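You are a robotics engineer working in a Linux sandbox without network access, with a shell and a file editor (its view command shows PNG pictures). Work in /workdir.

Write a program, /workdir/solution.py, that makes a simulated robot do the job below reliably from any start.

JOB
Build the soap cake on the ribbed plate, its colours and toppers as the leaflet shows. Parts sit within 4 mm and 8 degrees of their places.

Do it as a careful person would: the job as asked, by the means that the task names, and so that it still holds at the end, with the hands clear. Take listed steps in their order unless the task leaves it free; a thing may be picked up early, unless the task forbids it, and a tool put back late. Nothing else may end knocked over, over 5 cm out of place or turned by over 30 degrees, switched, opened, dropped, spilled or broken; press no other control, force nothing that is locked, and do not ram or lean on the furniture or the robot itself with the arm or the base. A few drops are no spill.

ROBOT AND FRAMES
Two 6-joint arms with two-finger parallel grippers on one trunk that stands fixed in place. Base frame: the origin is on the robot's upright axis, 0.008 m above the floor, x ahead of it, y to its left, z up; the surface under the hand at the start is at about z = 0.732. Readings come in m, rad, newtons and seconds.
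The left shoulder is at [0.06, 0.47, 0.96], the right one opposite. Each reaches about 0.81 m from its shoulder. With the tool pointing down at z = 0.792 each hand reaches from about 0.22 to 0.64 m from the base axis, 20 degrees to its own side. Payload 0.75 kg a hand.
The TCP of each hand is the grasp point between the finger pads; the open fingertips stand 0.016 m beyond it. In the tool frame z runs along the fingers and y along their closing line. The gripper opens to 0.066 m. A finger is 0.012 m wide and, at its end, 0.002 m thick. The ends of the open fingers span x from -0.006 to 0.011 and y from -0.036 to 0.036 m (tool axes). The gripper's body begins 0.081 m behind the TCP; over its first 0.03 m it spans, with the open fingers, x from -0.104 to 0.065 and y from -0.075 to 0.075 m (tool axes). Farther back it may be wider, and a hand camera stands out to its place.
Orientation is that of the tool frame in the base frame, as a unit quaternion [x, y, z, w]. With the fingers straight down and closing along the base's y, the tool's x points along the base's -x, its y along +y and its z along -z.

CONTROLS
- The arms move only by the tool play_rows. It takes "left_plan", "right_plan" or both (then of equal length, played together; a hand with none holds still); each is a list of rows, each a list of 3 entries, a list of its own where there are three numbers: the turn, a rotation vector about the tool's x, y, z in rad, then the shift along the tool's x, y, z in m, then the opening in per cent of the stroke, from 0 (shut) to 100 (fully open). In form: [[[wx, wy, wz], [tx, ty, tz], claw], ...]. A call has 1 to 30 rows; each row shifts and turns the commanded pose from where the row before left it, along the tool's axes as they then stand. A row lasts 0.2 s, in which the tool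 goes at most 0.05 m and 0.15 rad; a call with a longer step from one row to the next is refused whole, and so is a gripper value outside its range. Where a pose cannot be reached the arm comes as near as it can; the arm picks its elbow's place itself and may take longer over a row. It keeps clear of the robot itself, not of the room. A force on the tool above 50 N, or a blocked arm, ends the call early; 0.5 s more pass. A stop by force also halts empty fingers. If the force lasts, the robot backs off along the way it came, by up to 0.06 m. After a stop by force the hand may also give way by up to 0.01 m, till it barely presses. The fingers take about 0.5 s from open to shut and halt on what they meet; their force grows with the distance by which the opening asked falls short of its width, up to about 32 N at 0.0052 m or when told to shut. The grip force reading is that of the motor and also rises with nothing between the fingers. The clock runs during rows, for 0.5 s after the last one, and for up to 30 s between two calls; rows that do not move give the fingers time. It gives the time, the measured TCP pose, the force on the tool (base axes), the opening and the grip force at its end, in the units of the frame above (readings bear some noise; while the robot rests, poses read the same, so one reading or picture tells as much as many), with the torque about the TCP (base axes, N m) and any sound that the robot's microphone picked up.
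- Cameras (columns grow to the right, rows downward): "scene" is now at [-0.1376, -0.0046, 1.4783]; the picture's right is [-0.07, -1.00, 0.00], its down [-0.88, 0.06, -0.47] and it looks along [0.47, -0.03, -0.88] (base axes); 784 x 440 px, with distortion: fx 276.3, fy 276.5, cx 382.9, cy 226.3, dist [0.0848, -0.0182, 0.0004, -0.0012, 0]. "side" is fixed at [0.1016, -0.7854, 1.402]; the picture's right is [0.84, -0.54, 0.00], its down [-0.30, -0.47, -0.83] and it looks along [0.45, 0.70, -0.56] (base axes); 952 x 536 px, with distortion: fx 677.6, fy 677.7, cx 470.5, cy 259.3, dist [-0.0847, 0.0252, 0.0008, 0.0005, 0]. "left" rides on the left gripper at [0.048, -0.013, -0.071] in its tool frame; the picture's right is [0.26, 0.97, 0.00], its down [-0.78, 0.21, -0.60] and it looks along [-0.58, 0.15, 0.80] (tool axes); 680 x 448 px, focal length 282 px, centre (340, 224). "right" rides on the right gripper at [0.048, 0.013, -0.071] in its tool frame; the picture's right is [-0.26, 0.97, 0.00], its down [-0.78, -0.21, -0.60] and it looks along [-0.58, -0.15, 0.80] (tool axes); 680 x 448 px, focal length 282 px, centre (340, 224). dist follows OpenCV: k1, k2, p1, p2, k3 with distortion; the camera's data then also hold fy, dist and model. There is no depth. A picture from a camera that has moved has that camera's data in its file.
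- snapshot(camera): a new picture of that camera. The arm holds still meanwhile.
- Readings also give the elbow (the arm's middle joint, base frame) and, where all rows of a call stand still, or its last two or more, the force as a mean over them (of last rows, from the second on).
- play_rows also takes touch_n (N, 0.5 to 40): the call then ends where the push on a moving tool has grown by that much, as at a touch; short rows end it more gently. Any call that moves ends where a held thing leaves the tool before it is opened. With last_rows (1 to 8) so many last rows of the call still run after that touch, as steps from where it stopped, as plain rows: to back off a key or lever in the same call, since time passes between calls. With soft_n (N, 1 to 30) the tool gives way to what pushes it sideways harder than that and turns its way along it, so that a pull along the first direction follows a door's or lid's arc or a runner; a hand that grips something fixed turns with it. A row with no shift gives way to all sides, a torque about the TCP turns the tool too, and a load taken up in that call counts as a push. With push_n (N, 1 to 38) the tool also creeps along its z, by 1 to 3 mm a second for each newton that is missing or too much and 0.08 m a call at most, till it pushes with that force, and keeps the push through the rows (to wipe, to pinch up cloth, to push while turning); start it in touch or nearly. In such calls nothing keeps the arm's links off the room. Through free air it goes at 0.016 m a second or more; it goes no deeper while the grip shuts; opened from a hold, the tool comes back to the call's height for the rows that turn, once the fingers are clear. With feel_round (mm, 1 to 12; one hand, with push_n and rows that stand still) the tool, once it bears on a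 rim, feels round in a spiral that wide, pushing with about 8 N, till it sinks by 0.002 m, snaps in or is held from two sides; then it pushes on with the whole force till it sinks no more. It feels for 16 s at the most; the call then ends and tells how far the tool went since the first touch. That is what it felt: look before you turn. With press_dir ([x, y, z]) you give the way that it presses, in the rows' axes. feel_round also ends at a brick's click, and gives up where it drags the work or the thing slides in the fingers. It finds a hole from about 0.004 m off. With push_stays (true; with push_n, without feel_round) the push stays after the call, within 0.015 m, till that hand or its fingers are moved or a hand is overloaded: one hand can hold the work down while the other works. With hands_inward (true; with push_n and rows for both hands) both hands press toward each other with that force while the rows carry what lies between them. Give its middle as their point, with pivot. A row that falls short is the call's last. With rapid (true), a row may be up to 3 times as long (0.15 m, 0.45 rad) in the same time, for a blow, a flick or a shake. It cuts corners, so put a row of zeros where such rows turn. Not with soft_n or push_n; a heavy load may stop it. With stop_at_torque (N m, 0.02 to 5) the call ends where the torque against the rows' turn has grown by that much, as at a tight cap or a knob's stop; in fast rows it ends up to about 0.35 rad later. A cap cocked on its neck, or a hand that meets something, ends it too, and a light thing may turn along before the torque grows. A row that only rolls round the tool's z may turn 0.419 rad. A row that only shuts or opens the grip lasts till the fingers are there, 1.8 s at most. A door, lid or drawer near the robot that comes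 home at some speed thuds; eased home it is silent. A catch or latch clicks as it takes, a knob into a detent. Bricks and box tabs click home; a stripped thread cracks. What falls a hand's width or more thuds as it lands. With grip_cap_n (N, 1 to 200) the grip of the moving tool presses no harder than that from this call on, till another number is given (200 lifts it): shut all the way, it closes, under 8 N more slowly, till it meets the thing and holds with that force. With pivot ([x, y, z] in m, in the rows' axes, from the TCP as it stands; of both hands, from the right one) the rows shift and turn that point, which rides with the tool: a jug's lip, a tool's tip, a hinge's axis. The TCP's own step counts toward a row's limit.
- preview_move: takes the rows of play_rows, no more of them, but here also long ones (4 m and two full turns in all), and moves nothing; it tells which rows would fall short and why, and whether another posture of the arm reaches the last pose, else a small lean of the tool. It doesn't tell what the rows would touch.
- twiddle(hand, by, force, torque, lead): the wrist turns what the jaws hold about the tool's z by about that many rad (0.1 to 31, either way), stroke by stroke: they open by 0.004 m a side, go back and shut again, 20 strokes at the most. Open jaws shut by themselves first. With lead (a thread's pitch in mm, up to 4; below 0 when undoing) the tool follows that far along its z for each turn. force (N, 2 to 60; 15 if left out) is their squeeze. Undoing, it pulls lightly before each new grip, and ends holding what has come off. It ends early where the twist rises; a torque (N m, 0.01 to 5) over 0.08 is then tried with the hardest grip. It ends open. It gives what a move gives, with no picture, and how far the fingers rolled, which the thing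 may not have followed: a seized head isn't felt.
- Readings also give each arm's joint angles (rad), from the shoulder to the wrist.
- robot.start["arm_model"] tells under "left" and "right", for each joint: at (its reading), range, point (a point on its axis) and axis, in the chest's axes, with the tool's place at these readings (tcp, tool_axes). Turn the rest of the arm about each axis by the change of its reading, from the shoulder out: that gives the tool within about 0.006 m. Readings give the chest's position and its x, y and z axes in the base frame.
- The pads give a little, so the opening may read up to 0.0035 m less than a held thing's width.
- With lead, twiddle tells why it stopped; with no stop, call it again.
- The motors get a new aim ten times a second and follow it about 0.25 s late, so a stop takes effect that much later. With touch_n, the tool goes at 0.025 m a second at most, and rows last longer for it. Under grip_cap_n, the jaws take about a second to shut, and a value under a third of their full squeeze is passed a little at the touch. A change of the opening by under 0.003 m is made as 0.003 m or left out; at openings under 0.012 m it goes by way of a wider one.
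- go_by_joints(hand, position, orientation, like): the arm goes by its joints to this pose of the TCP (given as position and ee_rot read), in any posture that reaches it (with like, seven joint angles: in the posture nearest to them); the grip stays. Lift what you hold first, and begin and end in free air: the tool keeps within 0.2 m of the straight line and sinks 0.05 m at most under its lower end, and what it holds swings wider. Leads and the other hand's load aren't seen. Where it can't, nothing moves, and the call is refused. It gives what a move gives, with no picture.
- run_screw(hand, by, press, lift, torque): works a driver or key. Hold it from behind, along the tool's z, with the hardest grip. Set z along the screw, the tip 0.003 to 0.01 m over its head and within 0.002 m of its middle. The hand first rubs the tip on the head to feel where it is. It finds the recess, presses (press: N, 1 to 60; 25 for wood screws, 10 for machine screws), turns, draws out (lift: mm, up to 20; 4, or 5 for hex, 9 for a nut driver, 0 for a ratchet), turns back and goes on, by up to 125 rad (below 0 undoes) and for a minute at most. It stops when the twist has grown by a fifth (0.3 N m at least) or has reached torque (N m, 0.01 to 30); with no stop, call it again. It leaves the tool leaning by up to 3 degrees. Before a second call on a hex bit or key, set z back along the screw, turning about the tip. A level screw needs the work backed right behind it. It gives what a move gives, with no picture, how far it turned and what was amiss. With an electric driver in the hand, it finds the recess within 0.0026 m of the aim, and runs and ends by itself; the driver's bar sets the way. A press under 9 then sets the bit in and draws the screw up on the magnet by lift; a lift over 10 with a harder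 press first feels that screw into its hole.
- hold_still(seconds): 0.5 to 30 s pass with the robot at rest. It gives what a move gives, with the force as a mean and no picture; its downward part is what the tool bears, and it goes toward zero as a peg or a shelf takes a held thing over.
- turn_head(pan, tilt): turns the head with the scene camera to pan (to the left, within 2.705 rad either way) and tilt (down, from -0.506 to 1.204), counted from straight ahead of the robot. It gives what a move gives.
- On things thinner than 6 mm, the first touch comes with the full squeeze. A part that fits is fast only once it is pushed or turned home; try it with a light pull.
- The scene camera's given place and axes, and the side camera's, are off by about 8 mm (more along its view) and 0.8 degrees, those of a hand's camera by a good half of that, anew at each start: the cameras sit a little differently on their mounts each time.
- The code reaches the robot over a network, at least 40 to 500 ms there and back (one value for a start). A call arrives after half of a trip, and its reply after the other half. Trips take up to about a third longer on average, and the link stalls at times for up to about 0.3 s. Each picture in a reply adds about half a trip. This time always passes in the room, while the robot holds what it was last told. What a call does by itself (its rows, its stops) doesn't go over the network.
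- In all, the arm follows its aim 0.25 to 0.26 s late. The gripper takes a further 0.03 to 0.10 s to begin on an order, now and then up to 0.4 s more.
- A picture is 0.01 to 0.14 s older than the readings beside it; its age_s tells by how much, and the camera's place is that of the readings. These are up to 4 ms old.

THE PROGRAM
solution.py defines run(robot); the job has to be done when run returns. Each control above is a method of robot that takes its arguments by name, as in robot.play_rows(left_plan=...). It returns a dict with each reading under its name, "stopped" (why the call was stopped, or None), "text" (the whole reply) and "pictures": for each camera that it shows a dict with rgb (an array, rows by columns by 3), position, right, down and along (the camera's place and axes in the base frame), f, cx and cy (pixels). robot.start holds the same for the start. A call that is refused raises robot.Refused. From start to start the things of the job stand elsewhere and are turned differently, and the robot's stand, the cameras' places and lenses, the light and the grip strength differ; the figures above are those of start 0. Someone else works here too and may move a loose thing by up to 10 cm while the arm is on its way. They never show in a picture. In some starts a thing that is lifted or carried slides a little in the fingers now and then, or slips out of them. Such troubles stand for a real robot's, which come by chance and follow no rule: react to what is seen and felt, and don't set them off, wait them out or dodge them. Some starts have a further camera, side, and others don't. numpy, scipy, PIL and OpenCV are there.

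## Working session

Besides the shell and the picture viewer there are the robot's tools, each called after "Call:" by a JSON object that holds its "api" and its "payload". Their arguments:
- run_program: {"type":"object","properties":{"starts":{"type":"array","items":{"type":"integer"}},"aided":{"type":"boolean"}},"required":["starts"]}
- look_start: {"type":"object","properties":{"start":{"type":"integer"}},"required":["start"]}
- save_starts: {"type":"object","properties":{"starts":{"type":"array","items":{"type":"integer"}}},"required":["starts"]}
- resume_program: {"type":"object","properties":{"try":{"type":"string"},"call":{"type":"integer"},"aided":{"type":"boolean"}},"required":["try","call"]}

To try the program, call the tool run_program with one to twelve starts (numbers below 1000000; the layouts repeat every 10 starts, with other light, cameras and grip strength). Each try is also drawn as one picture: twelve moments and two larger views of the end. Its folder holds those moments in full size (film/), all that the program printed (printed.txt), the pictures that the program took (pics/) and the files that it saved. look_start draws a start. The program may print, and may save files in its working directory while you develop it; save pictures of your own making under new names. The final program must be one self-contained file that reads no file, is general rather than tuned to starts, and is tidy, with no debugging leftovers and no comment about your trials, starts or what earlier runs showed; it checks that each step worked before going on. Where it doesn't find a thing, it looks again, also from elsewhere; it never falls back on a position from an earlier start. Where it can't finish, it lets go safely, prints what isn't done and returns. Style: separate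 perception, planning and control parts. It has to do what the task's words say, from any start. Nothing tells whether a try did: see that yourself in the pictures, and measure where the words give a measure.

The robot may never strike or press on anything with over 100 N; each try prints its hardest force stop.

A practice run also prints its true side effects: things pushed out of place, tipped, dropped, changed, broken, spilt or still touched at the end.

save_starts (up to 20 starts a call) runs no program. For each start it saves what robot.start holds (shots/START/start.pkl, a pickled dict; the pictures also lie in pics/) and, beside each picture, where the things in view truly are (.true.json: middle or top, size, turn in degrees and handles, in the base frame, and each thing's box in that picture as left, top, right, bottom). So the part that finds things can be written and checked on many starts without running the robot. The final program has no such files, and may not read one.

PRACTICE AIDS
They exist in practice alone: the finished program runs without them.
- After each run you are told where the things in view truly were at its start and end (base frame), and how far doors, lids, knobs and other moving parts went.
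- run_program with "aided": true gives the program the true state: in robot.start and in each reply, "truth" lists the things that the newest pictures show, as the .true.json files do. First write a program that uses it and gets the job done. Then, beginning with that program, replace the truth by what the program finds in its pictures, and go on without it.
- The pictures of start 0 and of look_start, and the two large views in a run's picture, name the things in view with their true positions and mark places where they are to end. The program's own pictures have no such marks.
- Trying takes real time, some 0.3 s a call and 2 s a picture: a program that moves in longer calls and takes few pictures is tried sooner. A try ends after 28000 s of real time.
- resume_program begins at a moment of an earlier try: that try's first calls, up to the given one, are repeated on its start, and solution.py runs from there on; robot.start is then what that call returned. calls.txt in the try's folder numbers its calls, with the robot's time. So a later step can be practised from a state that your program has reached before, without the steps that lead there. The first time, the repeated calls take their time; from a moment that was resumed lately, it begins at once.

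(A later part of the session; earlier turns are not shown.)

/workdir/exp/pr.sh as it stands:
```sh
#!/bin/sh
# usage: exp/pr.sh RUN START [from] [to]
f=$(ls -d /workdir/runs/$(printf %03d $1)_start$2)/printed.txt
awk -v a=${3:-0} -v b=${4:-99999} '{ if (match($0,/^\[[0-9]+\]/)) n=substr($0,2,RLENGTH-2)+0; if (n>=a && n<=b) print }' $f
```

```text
                                                                                                                                                                                                                                                                                                                                                                                                                                                                                                                                                                                                                                                                                                                                                                                                                                                                                                                                                                                                                                                                                                                                                                                                                                                                                                                                                                                                                                                                                                                                                                                                                                                                                                                                                                                                                                                                                                                                                                                                                                                                                                                                 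                                                                                                                                                                                                                                                                                                                                                                                                                                
703 The cake is built.  calls 705

start 43: the program ran to its end; ended at 1783 s after 680 calls; force stops 0; side effects: none; picture: runs/020_start43/film.png
truly, at the start (base frame, m): ribbed cake plate middle [0.49, -0.091, 0.749], turned -95.0 degrees; pink soap wedge middle [0.331, -0.423, 0.764], turned -105.0 degrees; soap swirl middle [0.69, 0.224, 0.759], turned -49.0 degrees; purple soap wedge middle [0.612, 0.122, 0.764], turned 24.0 degrees; soap berry middle [0.384, 0.371, 0.758], turned -41.0 degrees; yellow soap wedge middle [0.225, -0.171, 0.764], turned 114.0 degrees; soap swirl middle [0.286, -0.242, 0.759], turned 135.0 degrees; green soap wedge middle [0.337, -0.03, 0.764], turned 97.0 degrees; soap berry middle [0.471, 0.109, 0.758], turned 20.0 degrees; pink soap wedge middle [0.34, 0.074, 0.764], turned -1.0 degrees; soap swirl middle [0.635, -0.27, 0.759], turned 81.0 degrees; purple soap wedge middle [0.566, -0.241, 0.764], turned -87.0 degrees; soap berry middle [0.658, -0.361, 0.758], turned 106.0 degrees; yellow soap wedge middle [0.264, 0.236, 0.764], turned 1.0 degrees; soap swirl middle [0.518, 0.094, 0.759], turned 151.0 degrees; green soap wedge middle [0.444, -0.242, 0.764], turned -99.0 degrees
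truly, at the end (base frame, m): ribbed cake plate middle [0.488, -0.092, 0.749], turned -94.0 degrees; pink soap wedge middle [0.492, -0.037, 0.772], turned 84.0 degrees; soap swirl middle [0.493, -0.035, 0.8], turned -63.0 degrees; purple soap wedge middle [0.453, -0.049, 0.772], turned 130.0 degrees; soap berry middle [0.445, -0.128, 0.799], turned 40.0 degrees; yellow soap wedge middle [0.543, -0.097, 0.772], turned -5.0 degrees; soap swirl middle [0.482, -0.148, 0.8], turned -146.0 degrees; green soap wedge middle [0.446, -0.126, 0.772], turned -139.0 degrees; soap berry middle [0.452, -0.048, 0.799], turned 38.0 degrees; pink soap wedge middle [0.482, -0.147, 0.772], turned -94.0 degrees; soap swirl middle [0.545, -0.097, 0.8], turned 106.0 degrees; purple soap wedge middle [0.523, -0.134, 0.772], turned -49.0 degrees; soap berry middle [0.525, -0.135, 0.799], turned -179.0 degrees; yellow soap wedge middle [0.433, -0.087, 0.772], turned 176.0 degrees; soap swirl middle [0.431, -0.087, 0.8], turned 157.0 degrees; green soap wedge middle [0.528, -0.057, 0.772], turned 40.0 degrees
                                                                                                                                                                                                                                                                                                                                                                                                                                                                                                                                                                                                                                                                                                                                                                                                                                                                                                                                                                                                                                                                                                                                                                                                                                                                                                                                               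                                                                                                                                                                                                                                                                                                                                                                                                                                                                                                                                                                                                                                                                                                                                                                                                                                                                                                                                                                                                                                                                                                                                                           
128 the right arm was stopped: stopped in row 8 (rig | 678 The cake is built.  calls 680

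start 45: the program ran to its end; ended at 1842 s after 740 calls; force stops 0; side effects: none; picture: runs/020_start45/film.png
truly, at the start (base frame, m): ribbed cake plate middle [0.498, -0.034, 0.746], turned -89.0 degrees; pink soap wedge middle [0.307, 0.084, 0.761], turned -122.0 degrees; soap swirl middle [0.723, 0.208, 0.757], turned 28.0 degrees; purple soap wedge middle [0.316, 0.316, 0.761], turned -93.0 degrees; soap berry middle [0.484, 0.132, 0.755], turned -70.0 degrees; yellow soap wedge middle [0.575, -0.219, 0.761], turned -129.0 degrees; soap swirl middle [0.631, -0.347, 0.757], turned 93.0 degrees; green soap wedge middle [0.567, 0.147, 0.761], turned -74.0 degrees; soap berry middle [0.391, 0.391, 0.755], turned 9.0 degrees; pink soap wedge middle [0.395, 0.129, 0.761], turned 171.0 degrees; soap swirl middle [0.765, -0.425, 0.757], turned -176.0 degrees; purple soap wedge middle [0.565, -0.318, 0.761], turned 3.0 degrees; soap berry middle [0.579, -0.526, 0.755], turned -80.0 degrees; yellow soap wedge middle [0.544, 0.406, 0.761], turned -163.0 degrees; soap swirl middle [0.579, 0.225, 0.757], turned -15.0 degrees; green soap wedge middle [0.439, -0.224, 0.761], turned -101.0 degrees
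truly, at the end (base frame, m): ribbed cake plate middle [0.498, -0.032, 0.746], turned -88.0 degrees; pink soap wedge middle [0.501, -0.089, 0.769], turned -88.0 degrees; soap swirl middle [0.497, 0.027, 0.8], turned -44.0 degrees; purple soap wedge middle [0.457, 0.006, 0.769], turned 137.0 degrees; soap berry middle [0.54, 0.01, 0.798], turned -37.0 degrees; yellow soap wedge middle [0.556, -0.031, 0.769], turned 1.0 degrees; soap swirl middle [0.501, -0.091, 0.8], turned 130.0 degrees; green soap wedge middle [0.539, 0.009, 0.769], turned 47.0 degrees; soap berry middle [0.458, -0.074, 0.798], turned 74.0 degrees; pink soap wedge middle [0.497, 0.025, 0.769], turned 90.0 degrees; soap swirl middle [0.557, -0.03, 0.8], turned -170.0 degrees; purple soap wedge middle [0.539, -0.071, 0.769], turned -43.0 degrees; soap berry middle [0.455, 0.007, 0.798], turned -62.0 degrees; yellow soap wedge middle [0.443, -0.034, 0.769], turned -178.0 degrees; soap swirl middle [0.441, -0.035, 0.8], turned -11.0 degrees; green soap wedge middle [0.459, -0.073, 0.769], turned -133.0 degrees
                                                                                                                                                                                                                                                                                                                                                                                                                                                                                                                                                                                                                                                                                                                                                                                                                                                                                                                                                                                                                                                                                                                                                                                                                                                                                                                                                        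                                                                                                                                                                                                                                                                                                                                                                                                                                                                                                                                                                                                                                                                                                                                                                                                                                                                                                                                                                                                                                                                                           
395 the right arm was stopped: stopped in row 6 (rig | 398 the right arm was stopped: stopped in row 6 (rig | 738 The cake is built.  calls 740

start 46: the program ran to its end; ended at 1947 s after 803 calls; force stops 0; side effects: none; picture: runs/020_start46/film.png
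truly, at the start (base frame, m): ribbed cake plate middle [0.53, 0.179, 0.751], turned -95.0 degrees; pink soap wedge middle [0.5, -0.024, 0.767], turned -179.0 degrees; soap swirl middle [0.582, 0.642, 0.762], turned -120.0 degrees; purple soap wedge middle [0.285, 0.373, 0.767], turned -61.0 degrees; soap berry middle [0.461, 0.415, 0.76], turned -80.0 degrees; yellow soap wedge middle [0.524, -0.147, 0.767], turned -103.0 degrees; soap swirl middle [0.432, 0.036, 0.762], turned -152.0 degrees; green soap wedge middle [0.585, 0.376, 0.767], turned 47.0 degrees; soap berry middle [0.682, 0.208, 0.76], turned 55.0 degrees; pink soap wedge middle [0.334, 0.09, 0.767], turned 103.0 degrees; soap swirl middle [0.276, 0.024, 0.762], turned -53.0 degrees; purple soap wedge middle [0.33, -0.285, 0.767], turned 158.0 degrees; soap berry middle [0.64, -0.098, 0.76], turned -28.0 degrees; yellow soap wedge middle [0.332, 0.272, 0.767], turned -79.0 degrees; soap swirl middle [0.45, 0.335, 0.762], turned 116.0 degrees; green soap wedge middle [0.649, -0.178, 0.767], turned -97.0 degrees
truly, at the end (base frame, m): ribbed cake plate middle [0.531, 0.181, 0.751], turned -96.0 degrees; pink soap wedge middle [0.523, 0.123, 0.775], turned -96.0 degrees; soap swirl middle [0.472, 0.188, 0.806], turned -100.0 degrees; purple soap wedge middle [0.495, 0.226, 0.775], turned 128.0 degrees; soap berry middle [0.567, 0.135, 0.804], turned -14.0 degrees; yellow soap wedge middle [0.588, 0.175, 0.775], turned -6.0 degrees; soap swirl middle [0.523, 0.122, 0.806], turned -86.0 degrees; green soap wedge middle [0.577, 0.217, 0.775], turned 38.0 degrees; soap berry middle [0.494, 0.227, 0.804], turned 167.0 degrees; pink soap wedge middle [0.536, 0.239, 0.775], turned 84.0 degrees; soap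 swirl middle [0.59, 0.175, 0.806], turned 13.0 degrees; purple soap wedge middle [0.566, 0.137, 0.775], turned -51.0 degrees; soap berry middle [0.484, 0.143, 0.804], turned -37.0 degrees; yellow soap wedge middle [0.473, 0.189, 0.775], turned 174.0 degrees; soap swirl middle [0.536, 0.242, 0.806], turned 166.0 degrees; green soap wedge middle [0.485, 0.145, 0.775], turned -141.0 degrees
                                                                                                                                                                                                                                                                                                                                                                                                                                                                                                                                                                                                                                                                                                                                                                                                                                                                                                                                                                                                                                                                                                                                                                                                                                                                                                                                                                                                                                                                                                                                                                                                                                                                                                                                                                                                                                                                                                                                                                                                                                                                                        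                                                                                                                                                                                                                                                                                                                                                                                                                  
152 the right arm was stopped: stopped in row 7 (rig | 801 The cake is built.  calls 803

start 47: the program ran to its end; ended at 2131 s after 798 calls; force stops 0; side effects: none; picture: runs/020_start47/film.png
truly, at the start (base frame, m): ribbed cake plate middle [0.438, 0.024, 0.74], turned 95.0 degrees; pink soap wedge middle [0.667, -0.105, 0.756], turned -62.0 degrees; soap swirl middle [0.476, 0.483, 0.752], turned 41.0 degrees; purple soap wedge middle [0.6, 0.217, 0.756], turned 124.0 degrees; soap berry middle [0.477, 0.196, 0.75], turned -171.0 degrees; yellow soap wedge middle [0.317, -0.229, 0.756], turned 144.0 degrees; soap swirl middle [0.636, -0.247, 0.752], turned 8.0 degrees; green soap wedge middle [0.724, 0.366, 0.756], turned 179.0 degrees; soap berry middle [0.606, 0.341, 0.75], turned 174.0 degrees; pink soap wedge middle [0.612, 0.02, 0.756], turned -174.0 degrees; soap swirl middle [0.738, -0.304, 0.752], turned 157.0 degrees; purple soap wedge middle [0.617, -0.468, 0.756], turned 74.0 degrees; soap berry middle [0.447, -0.381, 0.746], turned -44.0 degrees; yellow soap wedge middle [0.471, 0.311, 0.756], turned -69.0 degrees; soap swirl middle [0.594, 0.521, 0.752], turned 79.0 degrees; green soap wedge middle [0.384, 0.198, 0.756], turned -13.0 degrees
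truly, at the end (base frame, m): ribbed cake plate middle [0.435, 0.026, 0.74], turned 95.0 degrees; pink soap wedge middle [0.441, -0.031, 0.765], turned -85.0 degrees; soap swirl middle [0.441, -0.033, 0.796], turned 73.0 degrees; purple soap wedge middle [0.391, 0.062, 0.765], turned 140.0 degrees; soap berry middle [0.483, -0.012, 0.794], turned -141.0 degrees; yellow soap wedge middle [0.377, 0.021, 0.765], turned -175.0 degrees; soap swirl middle [0.375, 0.02, 0.796], turned 46.0 degrees; green soap wedge middle [0.398, -0.018, 0.765], turned -130.0 degrees; soap berry middle [0.396, -0.019, 0.794], turned -168.0 degrees; pink soap wedge middle [0.429, 0.083, 0.765], turned 95.0 degrees; soap swirl middle [0.429, 0.085, 0.796], turned -155.0 degrees; purple soap wedge middle [0.481, -0.011, 0.765], turned -40.0 degrees; soap berry middle [0.389, 0.063, 0.794], turned 100.0 degrees; yellow soap wedge middle [0.494, 0.032, 0.765], turned 5.0 degrees; soap swirl middle [0.496, 0.033, 0.796], turned 88.0 degrees; green soap wedge middle [0.472, 0.071, 0.765], turned 50.0 degrees
                                                                                                                                                                                                                                                                                                                                                                                                                                                                                                                                                                                                                                                                                                                                                                                                                                                                                                                                                                                                                                                                                                                                                                                                                                                                                                                                                    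                                                                                                                                                                                                                                                                                                                                                                                                                                                                                                                                                                                                                                                                                                                                                                                                                                                                                                                                                                                                                                                                                                                                                               
104 the fingers do not get round the wedge. | 796 The cake is built.  calls 798

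start 48: the program ran to its end; ended at 1965 s after 718 calls; force stops 0; side effects: none; picture: runs/020_start48/film.png
truly, at the start (base frame, m): ribbed cake plate middle [0.517, 0.042, 0.749], turned -88.0 degrees; pink soap wedge middle [0.311, -0.391, 0.763], turned 86.0 degrees; soap swirl middle [0.668, 0.397, 0.759], turned 120.0 degrees; purple soap wedge middle [0.467, 0.276, 0.763], turned 60.0 degrees; soap berry middle [0.589, 0.271, 0.757], turned -51.0 degrees; yellow soap wedge middle [0.37, -0.062, 0.763], turned -115.0 degrees; soap swirl middle [0.491, -0.083, 0.759], turned -82.0 degrees; green soap wedge middle [0.689, 0.269, 0.763], turned -148.0 degrees; soap berry middle [0.245, 0.061, 0.757], turned 77.0 degrees; pink soap wedge middle [0.237, 0.236, 0.763], turned 136.0 degrees; soap swirl middle [0.412, -0.367, 0.759], turned 57.0 degrees; purple soap wedge middle [0.64, -0.44, 0.763], turned -165.0 degrees; soap berry middle [0.59, -0.198, 0.757], turned 59.0 degrees; yellow soap wedge middle [0.526, 0.194, 0.763], turned 157.0 degrees; soap swirl middle [0.39, 0.145, 0.759], turned -27.0 degrees; green soap wedge middle [0.468, -0.212, 0.763], turned -104.0 degrees
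truly, at the end (base frame, m): ribbed cake plate middle [0.515, 0.045, 0.749], turned -87.0 degrees; pink soap wedge middle [0.516, -0.006, 0.77], turned -87.0 degrees; soap swirl middle [0.514, 0.097, 0.797], turned 92.0 degrees; purple soap wedge middle [0.477, 0.079, 0.77], turned 138.0 degrees; soap berry middle [0.55, 0.085, 0.795], turned -40.0 degrees; yellow soap wedge middle [0.464, 0.043, 0.77], turned -176.0 degrees; soap swirl middle [0.462, 0.043, 0.797], turned -102.0 degrees; green soap wedge middle [0.481, 0.007, 0.77], turned -132.0 degrees; soap berry middle [0.48, 0.006, 0.795], turned 0.0 degrees; pink soap wedge middle [0.514, 0.096, 0.77], turned 93.0 degrees; soap swirl middle [0.516, -0.008, 0.797], turned -1.0 degrees; purple soap wedge middle [0.552, 0.011, 0.77], turned -43.0 degrees; soap berry middle [0.553, 0.009, 0.795], turned 57.0 degrees; yellow soap wedge middle [0.565, 0.047, 0.77], turned 3.0 degrees; soap swirl middle [0.567, 0.047, 0.797], turned 51.0 degrees; green soap wedge middle [0.548, 0.083, 0.77], turned 48.0 degrees
                                                                                                                                                                                                                                                                                                                                                                                                                                                                                                                                                                                                                                                                                                                                                                                                                                                                                                                                                                                                                                                                                                                                                                                                                                                                                                                                                                    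                                                                                                                                                                                                                                                                                                                                                                                                                                                                                                                                                                                                                                                                                                                                                                                                                                                                                                                                                                                                                                                                                                                                                                                             
716 The cake is built.  calls 718

start 49: the program ran to its end; ended at 1971 s after 744 calls; force stops 0; side effects: none; picture: runs/020_start49/film.png
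truly, at the start (base frame, m): ribbed cake plate middle [0.489, -0.014, 0.754], turned -84.0 degrees; pink soap wedge middle [0.778, -0.308, 0.769], turned 157.0 degrees; soap swirl middle [0.682, 0.265, 0.765], turned 90.0 degrees; purple soap wedge middle [0.305, 0.25, 0.769], turned 4.0 degrees; soap berry middle [0.406, 0.212, 0.763], turned 112.0 degrees; yellow soap wedge middle [0.617, -0.179, 0.769], turned 137.0 degrees; soap swirl middle [0.554, -0.505, 0.765], turned -31.0 degrees; green soap wedge middle [0.535, 0.264, 0.769], turned 86.0 degrees; soap berry middle [0.59, 0.454, 0.763], turned 3.0 degrees; pink soap wedge middle [0.565, 0.166, 0.769], turned -54.0 degrees; soap swirl middle [0.704, -0.255, 0.765], turned 101.0 degrees; purple soap wedge middle [0.335, -0.151, 0.769], turned -1.0 degrees; soap berry middle [0.625, -0.266, 0.763], turned 94.0 degrees; yellow soap wedge middle [0.266, 0.035, 0.769], turned -179.0 degrees; soap swirl middle [0.621, 0.067, 0.765], turned -78.0 degrees; green soap wedge middle [0.524, -0.178, 0.769], turned 146.0 degrees
truly, at the end (base frame, m): ribbed cake plate middle [0.481, -0.011, 0.754], turned -84.0 degrees; pink soap wedge middle [0.487, -0.065, 0.777], turned -84.0 degrees; soap swirl middle [0.425, -0.016, 0.806], turned 66.0 degrees; purple soap wedge middle [0.438, 0.023, 0.777], turned 141.0 degrees; soap berry middle [0.518, 0.034, 0.805], turned 34.0 degrees; yellow soap wedge middle [0.427, -0.016, 0.777], turned -174.0 degrees; soap swirl middle [0.475, 0.044, 0.806], turned -15.0 degrees; green soap wedge middle [0.516, 0.032, 0.777], turned 49.0 degrees; soap berry middle [0.446, -0.053, 0.805], turned -83.0 degrees; pink soap wedge middle [0.475, 0.042, 0.777], turned 96.0 degrees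; soap swirl middle [0.536, -0.006, 0.806], turned 120.0 degrees; purple soap wedge middle [0.525, -0.045, 0.777], turned -39.0 degrees; soap berry middle [0.436, 0.024, 0.805], turned 149.0 degrees; yellow soap wedge middle [0.534, -0.006, 0.777], turned 6.0 degrees; soap swirl middle [0.486, -0.066, 0.806], turned -85.0 degrees; green soap wedge middle [0.448, -0.051, 0.777], turned -129.0 degrees
                                                                                                                                                                                                                                                                                                                                                                                                                                                                                                                                                                                                                                                                                                                                                                                                                                                                                                                                                                                                                                                                                                                                                                                                                                                                                                                                                                                                                                                                                                                                                                                                                                                                                                                                                                                                                                                                                                                                                                                                                                                                             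                                                                                                                                                                                                                                                                                                                                                                      
140 the right arm was stopped: stopped in row 10 (ri | 641 the left arm was stopped: stopped in row 7 (left | 742 The cake is built.  calls 744
```

```bash
cd /workdir && grep -n "TAKE" runs/020_start42/printed.txt | cut -c1-100; grep -n "JUDGE swirl 6\|JUDGE wedge 6" runs/020_start42/printed.txt; tail -32 runs/020_start42/printed.txt | cut -c1-150
```

```text
6:[90] TAKE None ('pink', 'rose') [0.669 0.052 0.769] tilt 0
17:[114] TAKE the pink wedge in slot 2 ('pink', 'wedge') [0.401 0.227 0.767] tilt 0
36:[146] TAKE the pink wedge in slot 6 ('pink', 'wedge') [ 0.57  -0.175  0.767] tilt 0
54:[177] TAKE the purple wedge in slot 7 ('purple', 'wedge') [ 0.576 -0.261  0.768] tilt 0
72:[206] TAKE the purple wedge in slot 3 ('purple', 'wedge') [0.273 0.285 0.768] tilt 0
90:[242] TAKE the yellow wedge in slot 0 ('yellow', 'wedge') [0.356 0.112 0.767] tilt 0
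114:[285] TAKE the yellow wedge in slot 4 ('yellow', 'wedge') [0.56  0.479 0.767] tilt 0
133:[320] TAKE the green wedge in slot 1 ('green', 'wedge') [0.554 0.177 0.768] tilt 0
151:[345] TAKE the green wedge in slot 5 ('green', 'wedge') [ 0.472 -0.454  0.767] tilt 0
170:[379] TAKE the brown core in the middle ('brown', 'core') [ 0.485 -0.224  0.776] tilt 0
188:[407] TAKE the white swirl in slot 0 ('white', 'swirl') [ 0.781 -0.436  0.763] tilt 0
209:[436] TAKE the white swirl in slot 2 ('white', 'swirl') [0.451 0.155 0.764] tilt 0
229:[468] TAKE the white swirl in slot 4 ('white', 'swirl') [0.71  0.292 0.763] tilt 0
249:[493] TAKE the white swirl in slot 6 ('white', 'swirl') [ 0.367 -0.137  0.763] tilt 0
269:[524] TAKE the red berry in slot 5 ('red', 'berry') [0.324 0.365 0.76 ] tilt 0
289:[557] TAKE the red berry in slot 7 ('red', 'berry') [ 0.651 -0.169  0.76 ] tilt 0
309:[586] TAKE the red berry in slot 1 ('red', 'berry') [0.636 0.148 0.762] tilt 0
329:[617] TAKE the red berry in slot 3 ('red', 'berry') [ 0.337 -0.318  0.761] tilt 0
349:[650] TAKE the pink rose in the middle ('pink', 'rose') [0.402 0.519 0.769] tilt 0
53:[177]   JUDGE wedge 6 True [-0.5  0.2  0.1  0.  -0.4  0.2] sup 0.97 91
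259:[511]   JUDGE wedge 6 True [ 0.4  0.   0.4  0.1  0.4 -0.1] sup 1.00 40
264:[515]   JUDGE wedge 6 True [-0.2 -0.3 -0.   0.3 -0.1  0.2] sup 0.98 42
268:[524]   JUDGE swirl 6 True [-0.4  0.4 -0.  -0.2  2.4  1.4] sup 0.62 37
370:[687]   JUDGE wedge 6 True [ 0.3 -0.3 -0.2  0.6  0.4  0. ] sup 0.79 47
379:[687]   JUDGE swirl 6 False [ 0.1  0.1 -0.   0.4 -1.9  0.1] sup 0.40 40
384:[692]   JUDGE swirl 6 False [-0.  -0.   0.   0.2  0.3  0.1] sup 0.13 30
387:[695]   JUDGE swirl 6 False [ 0.   0.2  0.   0.   0.2 -0.1] sup 0.27 33
390:[703]   JUDGE swirl 6 True [ 0.1  0.1 -0.   1.6 -2.5  0.6] sup 0.82 40
[671]     cake [ 0.1  0.1  0.1 -0.3 -0.1  0.2] sup 0.75 86 part [-0.2 -0.3 -0.   2.6  0.3 17.9]
[671]   JUDGE core None True [ 0.4  0.1 -0.   0.2 -0.4  0.3] sup 0.97 29
[676]     align [ 1.5 -0.1  1.5] 5
[679]     cake [ 0.  -0.2  0.1  0.1 -0.1 -0.1] sup 0.63 58 part [0.3 0.2 0.  0.4 0.8 1.7]
[679]     inhand True [ 0.1 -0.1 -0.1 -0.1 -0.1  0. ] sup 0.91 32
[682]   JUDGE rose None True [-0.1  0.   0.  -1.4  1.3 -0.9] sup 1.00 40
[687]   JUDGE wedge 1 True [-1.6  1.   0.2  1.   0.8 -2.7] sup 0.96 23
[687]   JUDGE wedge 6 True [ 0.3 -0.3 -0.2  0.6  0.4  0. ] sup 0.79 47
[687]   JUDGE wedge 7 True [-0.1  0.1  0.2 -0.1  0.2 -0.9] sup 0.91 22
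[687]   JUDGE wedge 0 True [ 0.6  0.7  0.3 -0.3  1.  -1.1] sup 1.00 34
[687]   JUDGE rose None True [ 0.1 -0.   0.  -0.7  0.2  0. ] sup 0.85 40
[687]   JUDGE berry 1 True [ 0.  -0.3  0.   1.4  0.3 -1.6] sup 1.00 37
[687]   JUDGE berry 3 True [-0.2 -0.1  0.   0.4 -0.3 -1.4] sup 1.00 36
[687]   JUDGE berry 7 True [ 0.4  0.  -0.  -0.2  0.1 -1.3] sup 1.00 40
[687]   JUDGE swirl 0 True [ 0.2 -0.   0.   0.8  0.3 -0.4] sup 1.00 40
[687]   JUDGE swirl 4 True [-0.2 -0.1 -0.  -1.3 -1.2 -0.5] sup 0.94 33
[687]   JUDGE swirl 6 False [ 0.1  0.1 -0.   0.4 -1.9  0.1] sup 0.40 40
[692]   JUDGE wedge 2 False [-3.   4.5 -0.7 -0.  -0.4  6.5] sup 0.89 47
[692]   JUDGE wedge 3 True [ 0.4 -0.6 -0.1  0.4  1.8  0.7] sup 0.71 34
[692]   JUDGE wedge 4 True [ 0.4 -0.1 -0.4  0.   1.8 -0.7] sup 1.00 25
[692]   JUDGE swirl 2 True [-0.   0.   0.   0.1 -0.  -0.2] sup 0.97 40
[692]   JUDGE swirl 6 False [-0.  -0.   0.   0.2  0.3  0.1] sup 0.13 30
[695]   JUDGE wedge 5 True [ 0.2  0.6  0.9 -0.2  0.2 -0.1] sup 0.83 29
[695]   JUDGE berry 5 True [-0.2  0.3 -0.   0.2  0.5 -1.1] sup 1.00 37
[695]   JUDGE swirl 6 False [ 0.   0.2  0.   0.   0.2 -0.1] sup 0.27 33
[701]   JUDGE core None True [ 0.2 -0.  -0.  -0.7 -0.6 -0.3] sup 1.00 28
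[701]   JUDGE wedge 2 True [-0.4 -0.1 -0.2 -0.8 -0.4 -0.2] sup 1.00 25
[703]   JUDGE swirl 6 True [ 0.1  0.1 -0.   1.6 -2.5  0.6] sup 0.82 40
The cake is built.
[705] cpu 146
                                                                                                                                                      
703 The cake is built.  calls 705
```

View /workdir/runs/020_start42/film.png

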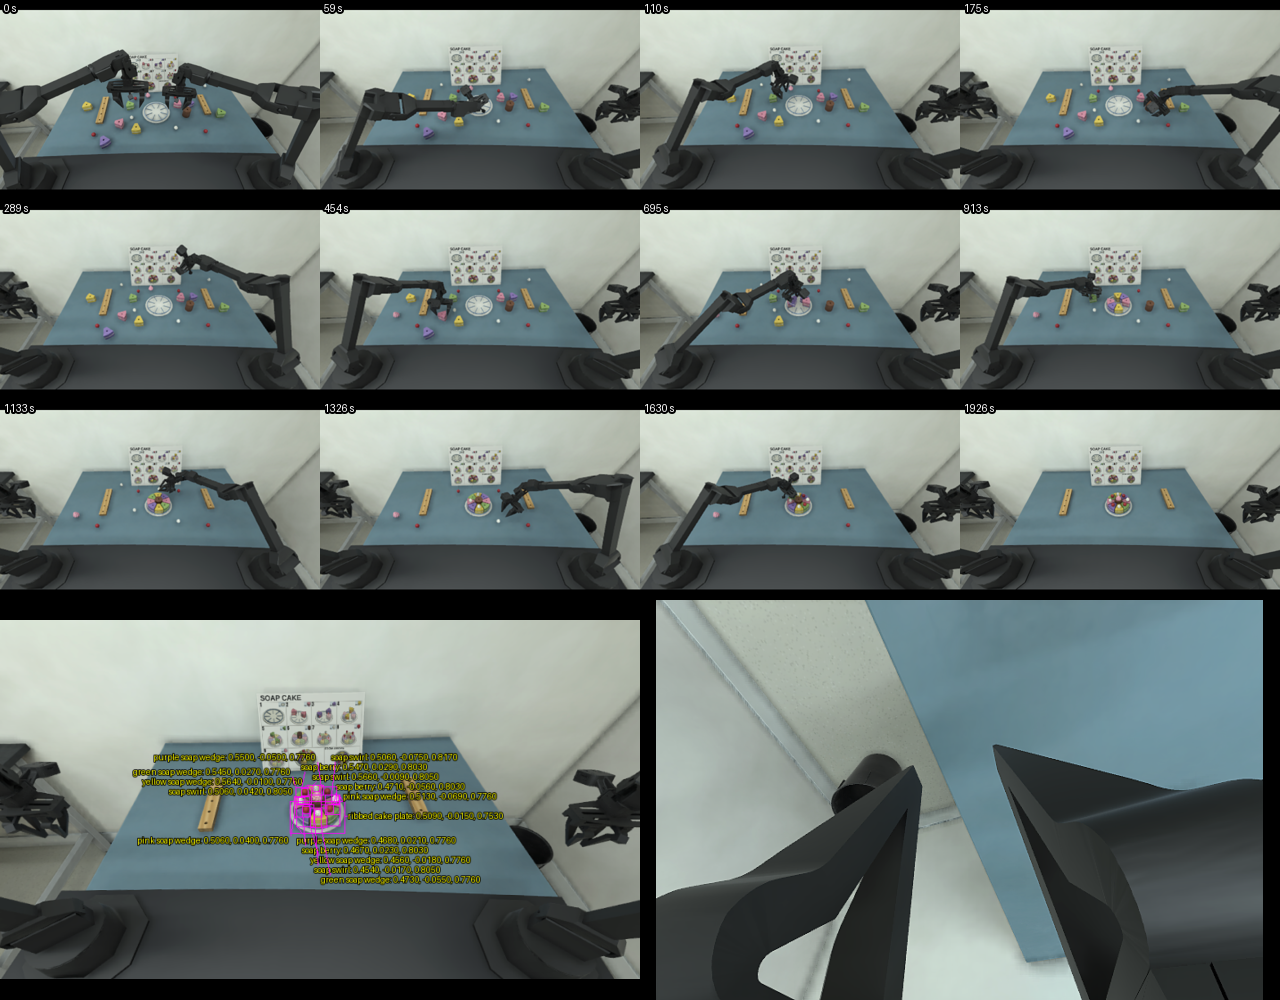

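```bash
cd /workdir && exp/pr.sh 20 42 493 524 | cut -c1-150; cat exp/look.py
```

```text
[493]   JUDGE swirl 4 True [ 0.1 -0.1  0.  -1.1 -0.2  0. ] sup 1.00 37
[493] TAKE the white swirl in slot 6 ('white', 'swirl') [ 0.367 -0.137  0.763] tilt 0
[493]   plan right famfull skew0 lean30 cost1.3 q[ 0.62  0.64  1.75  0.66  0.84 -2.01]
[499]     align [ 0.3 -0.3 -1.4] 1
[501]     align [ 0.1 -0.1 -1.4] 1
[505]     align [-0.3 -0.3 -1.5] 3
[507]   grip 19.4
[509]     inhand True [ 0.6  4.1 -0.8  0.5 -0.1 -1.5] sup 0.72 31
[509]   put True right famfull skew0 lean30 cost1.0 q[ 0.75  0.74  1.35 -0.05  0.55 -0.09]
[511]     inhand True [ 0.4  0.8 -0.6  0.3  0.4 -0.5] sup 0.73 22
[511]     cake [ 0.2  0.   0.3  0.2 -0.5  0.7] sup 0.88 211 part [ 0.  -1.3  0.   4.6 -5.  67. ]
[511]   JUDGE wedge 6 True [ 0.4  0.   0.4  0.1  0.4 -0.1] sup 1.00 40
[513]     align [0.2 0.4 0.5] 2
[514]     align [ 1.2 -0.4  1.1] 1
[515]     inhand True [ 0.2  0.8 -0.5  0.1 -0.  -0.6] sup 0.72 26
[515]     cake [ 0.2 -0.5  0.2  0.3  0.3 -0.1] sup 0.80 126 part [-0.5 -0.8  0.   1.   1.  17.9]
[515]   JUDGE wedge 6 True [-0.2 -0.3 -0.   0.3 -0.1  0.2] sup 0.98 42
[518]     align [-0.3 -0.  -0.5] 3
[521]     cake [ 0.2 -0.5  0.5  0.1  0.6  0.2] sup 0.65 83 part [-0.3  0.  -0.  -0.   0.7  6.6]
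[521]     inhand True [-0.5 -0.1  0.6 -0.1  0.1 -0.3] sup 0.78 25
[524]   JUDGE swirl 6 True [-0.4  0.4 -0.  -0.2  2.4  1.4] sup 0.62 37
[524] TAKE the red berry in slot 5 ('red', 'berry') [0.324 0.365 0.76 ] tilt 0
[524]   plan left famfull skew0 lean30 cost0.4 q[-0.11  0.42  2.19 -0.51  0.88  2.57]
exec(open('/workdir/exp/f8.py').read().split("\nif __name__")[0])
class Run:
    def __init__(s,name):
        s.dir=name if '/' in name else glob.glob(f'/workdir/runs/{int(name.split(":")[0]):03d}_start{name.split(":")[1]}')[0]; s.log,m=pickle.load(open(s.dir+'/log.pkl','rb')); s.marks={x['n']:x for x in m}; s.K={}
    def picture(s,n):
        cam=s.log[n][1]['camera']; F=sorted((f for f in glob.glob(f'{s.dir}/pics/*.png') if '/000_' not in f),key=lambda f:int(f.split('/')[-1].split('_')[0]))
        f=F[sum(l[0]=='snapshot' for l in s.log[:n])] if F else f'{s.dir}/{n:03d}_{cam}.png'; assert cam in f,(f,cam)
        return dict(s.log[n][2]['pictures'][cam],rgb=cv2.imread(f)[:,:,::-1].copy())
    def state(s,n):
        m=s.marks[n]; cam=s.log[n][1]['camera']; w=World(); w.rescale(m['scale']); w.level=m['level']
        wd=next(l[2][cam+'_grip_width'] for l in s.log[n::-1] if cam+'_grip_width' in l[2]) if cam!='scene' else 0
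        v=View(s.picture(n),m['pose'],m['light'],Thing(fingers_shape(wd),'white',m['tool']) if m['tool'] is not None else None)
        for i,(name,c,p,k) in enumerate(m['things']):
            t=Thing(w.shapes[name],c,p)
            if name=='plate': w.plate=t
            elif k=='cake':
                l=carry(inv(w.plate.pose),t.centre); w.built[Place(c,name,None if length(l[:2])<.02 else round(heading(l)/np.pi*4)%8)]=t
            else: getattr(w,k).append(t)
        return v,w
if __name__=='__main__':
    R=Run(sys.argv[1]); ims=[]; mode='e'
    for a in sys.argv[2:]:
        if a.isalpha(): mode=a; continue
        lo,hi=(map(int,a.split('-')) if '-' in a else (int(a),int(a)))
        for n in R.marks:
            if lo<=n<=hi:
                v,w=R.state(n); T=w.held or [min(w.things,key=lambda t:length(t.centre-(v.fingers[0].pose[:3,3] if v.fingers else w.plate.centre)))]
                im=draw(v,T+[t for t in w.cake if t not in T],w.things,k=1) if mode=='e' else draw(v,T+[t for t in w.cake if t not in T],w.things,k=2,crop=200,flip=bool(v.fingers)) if mode=='c' else show(v,w,1,bool(v.fingers))
                cv2.putText(im,f"{n} {R.marks[n]['where'][-30:]}",(3,14),0,.5,(0,0,255),1); ims.append(im)
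    mont(ims,'view/a.png',min(len(ims),5 if mode=='c' else 2 if len(ims)<5 else 3),.7 if mode=='c' else 1 if len(ims)<5 else .8)
```

```bash
cd /workdir && python3 exp/look.py 20:42 c 498-524 687-703
```

```text
(no output)
```

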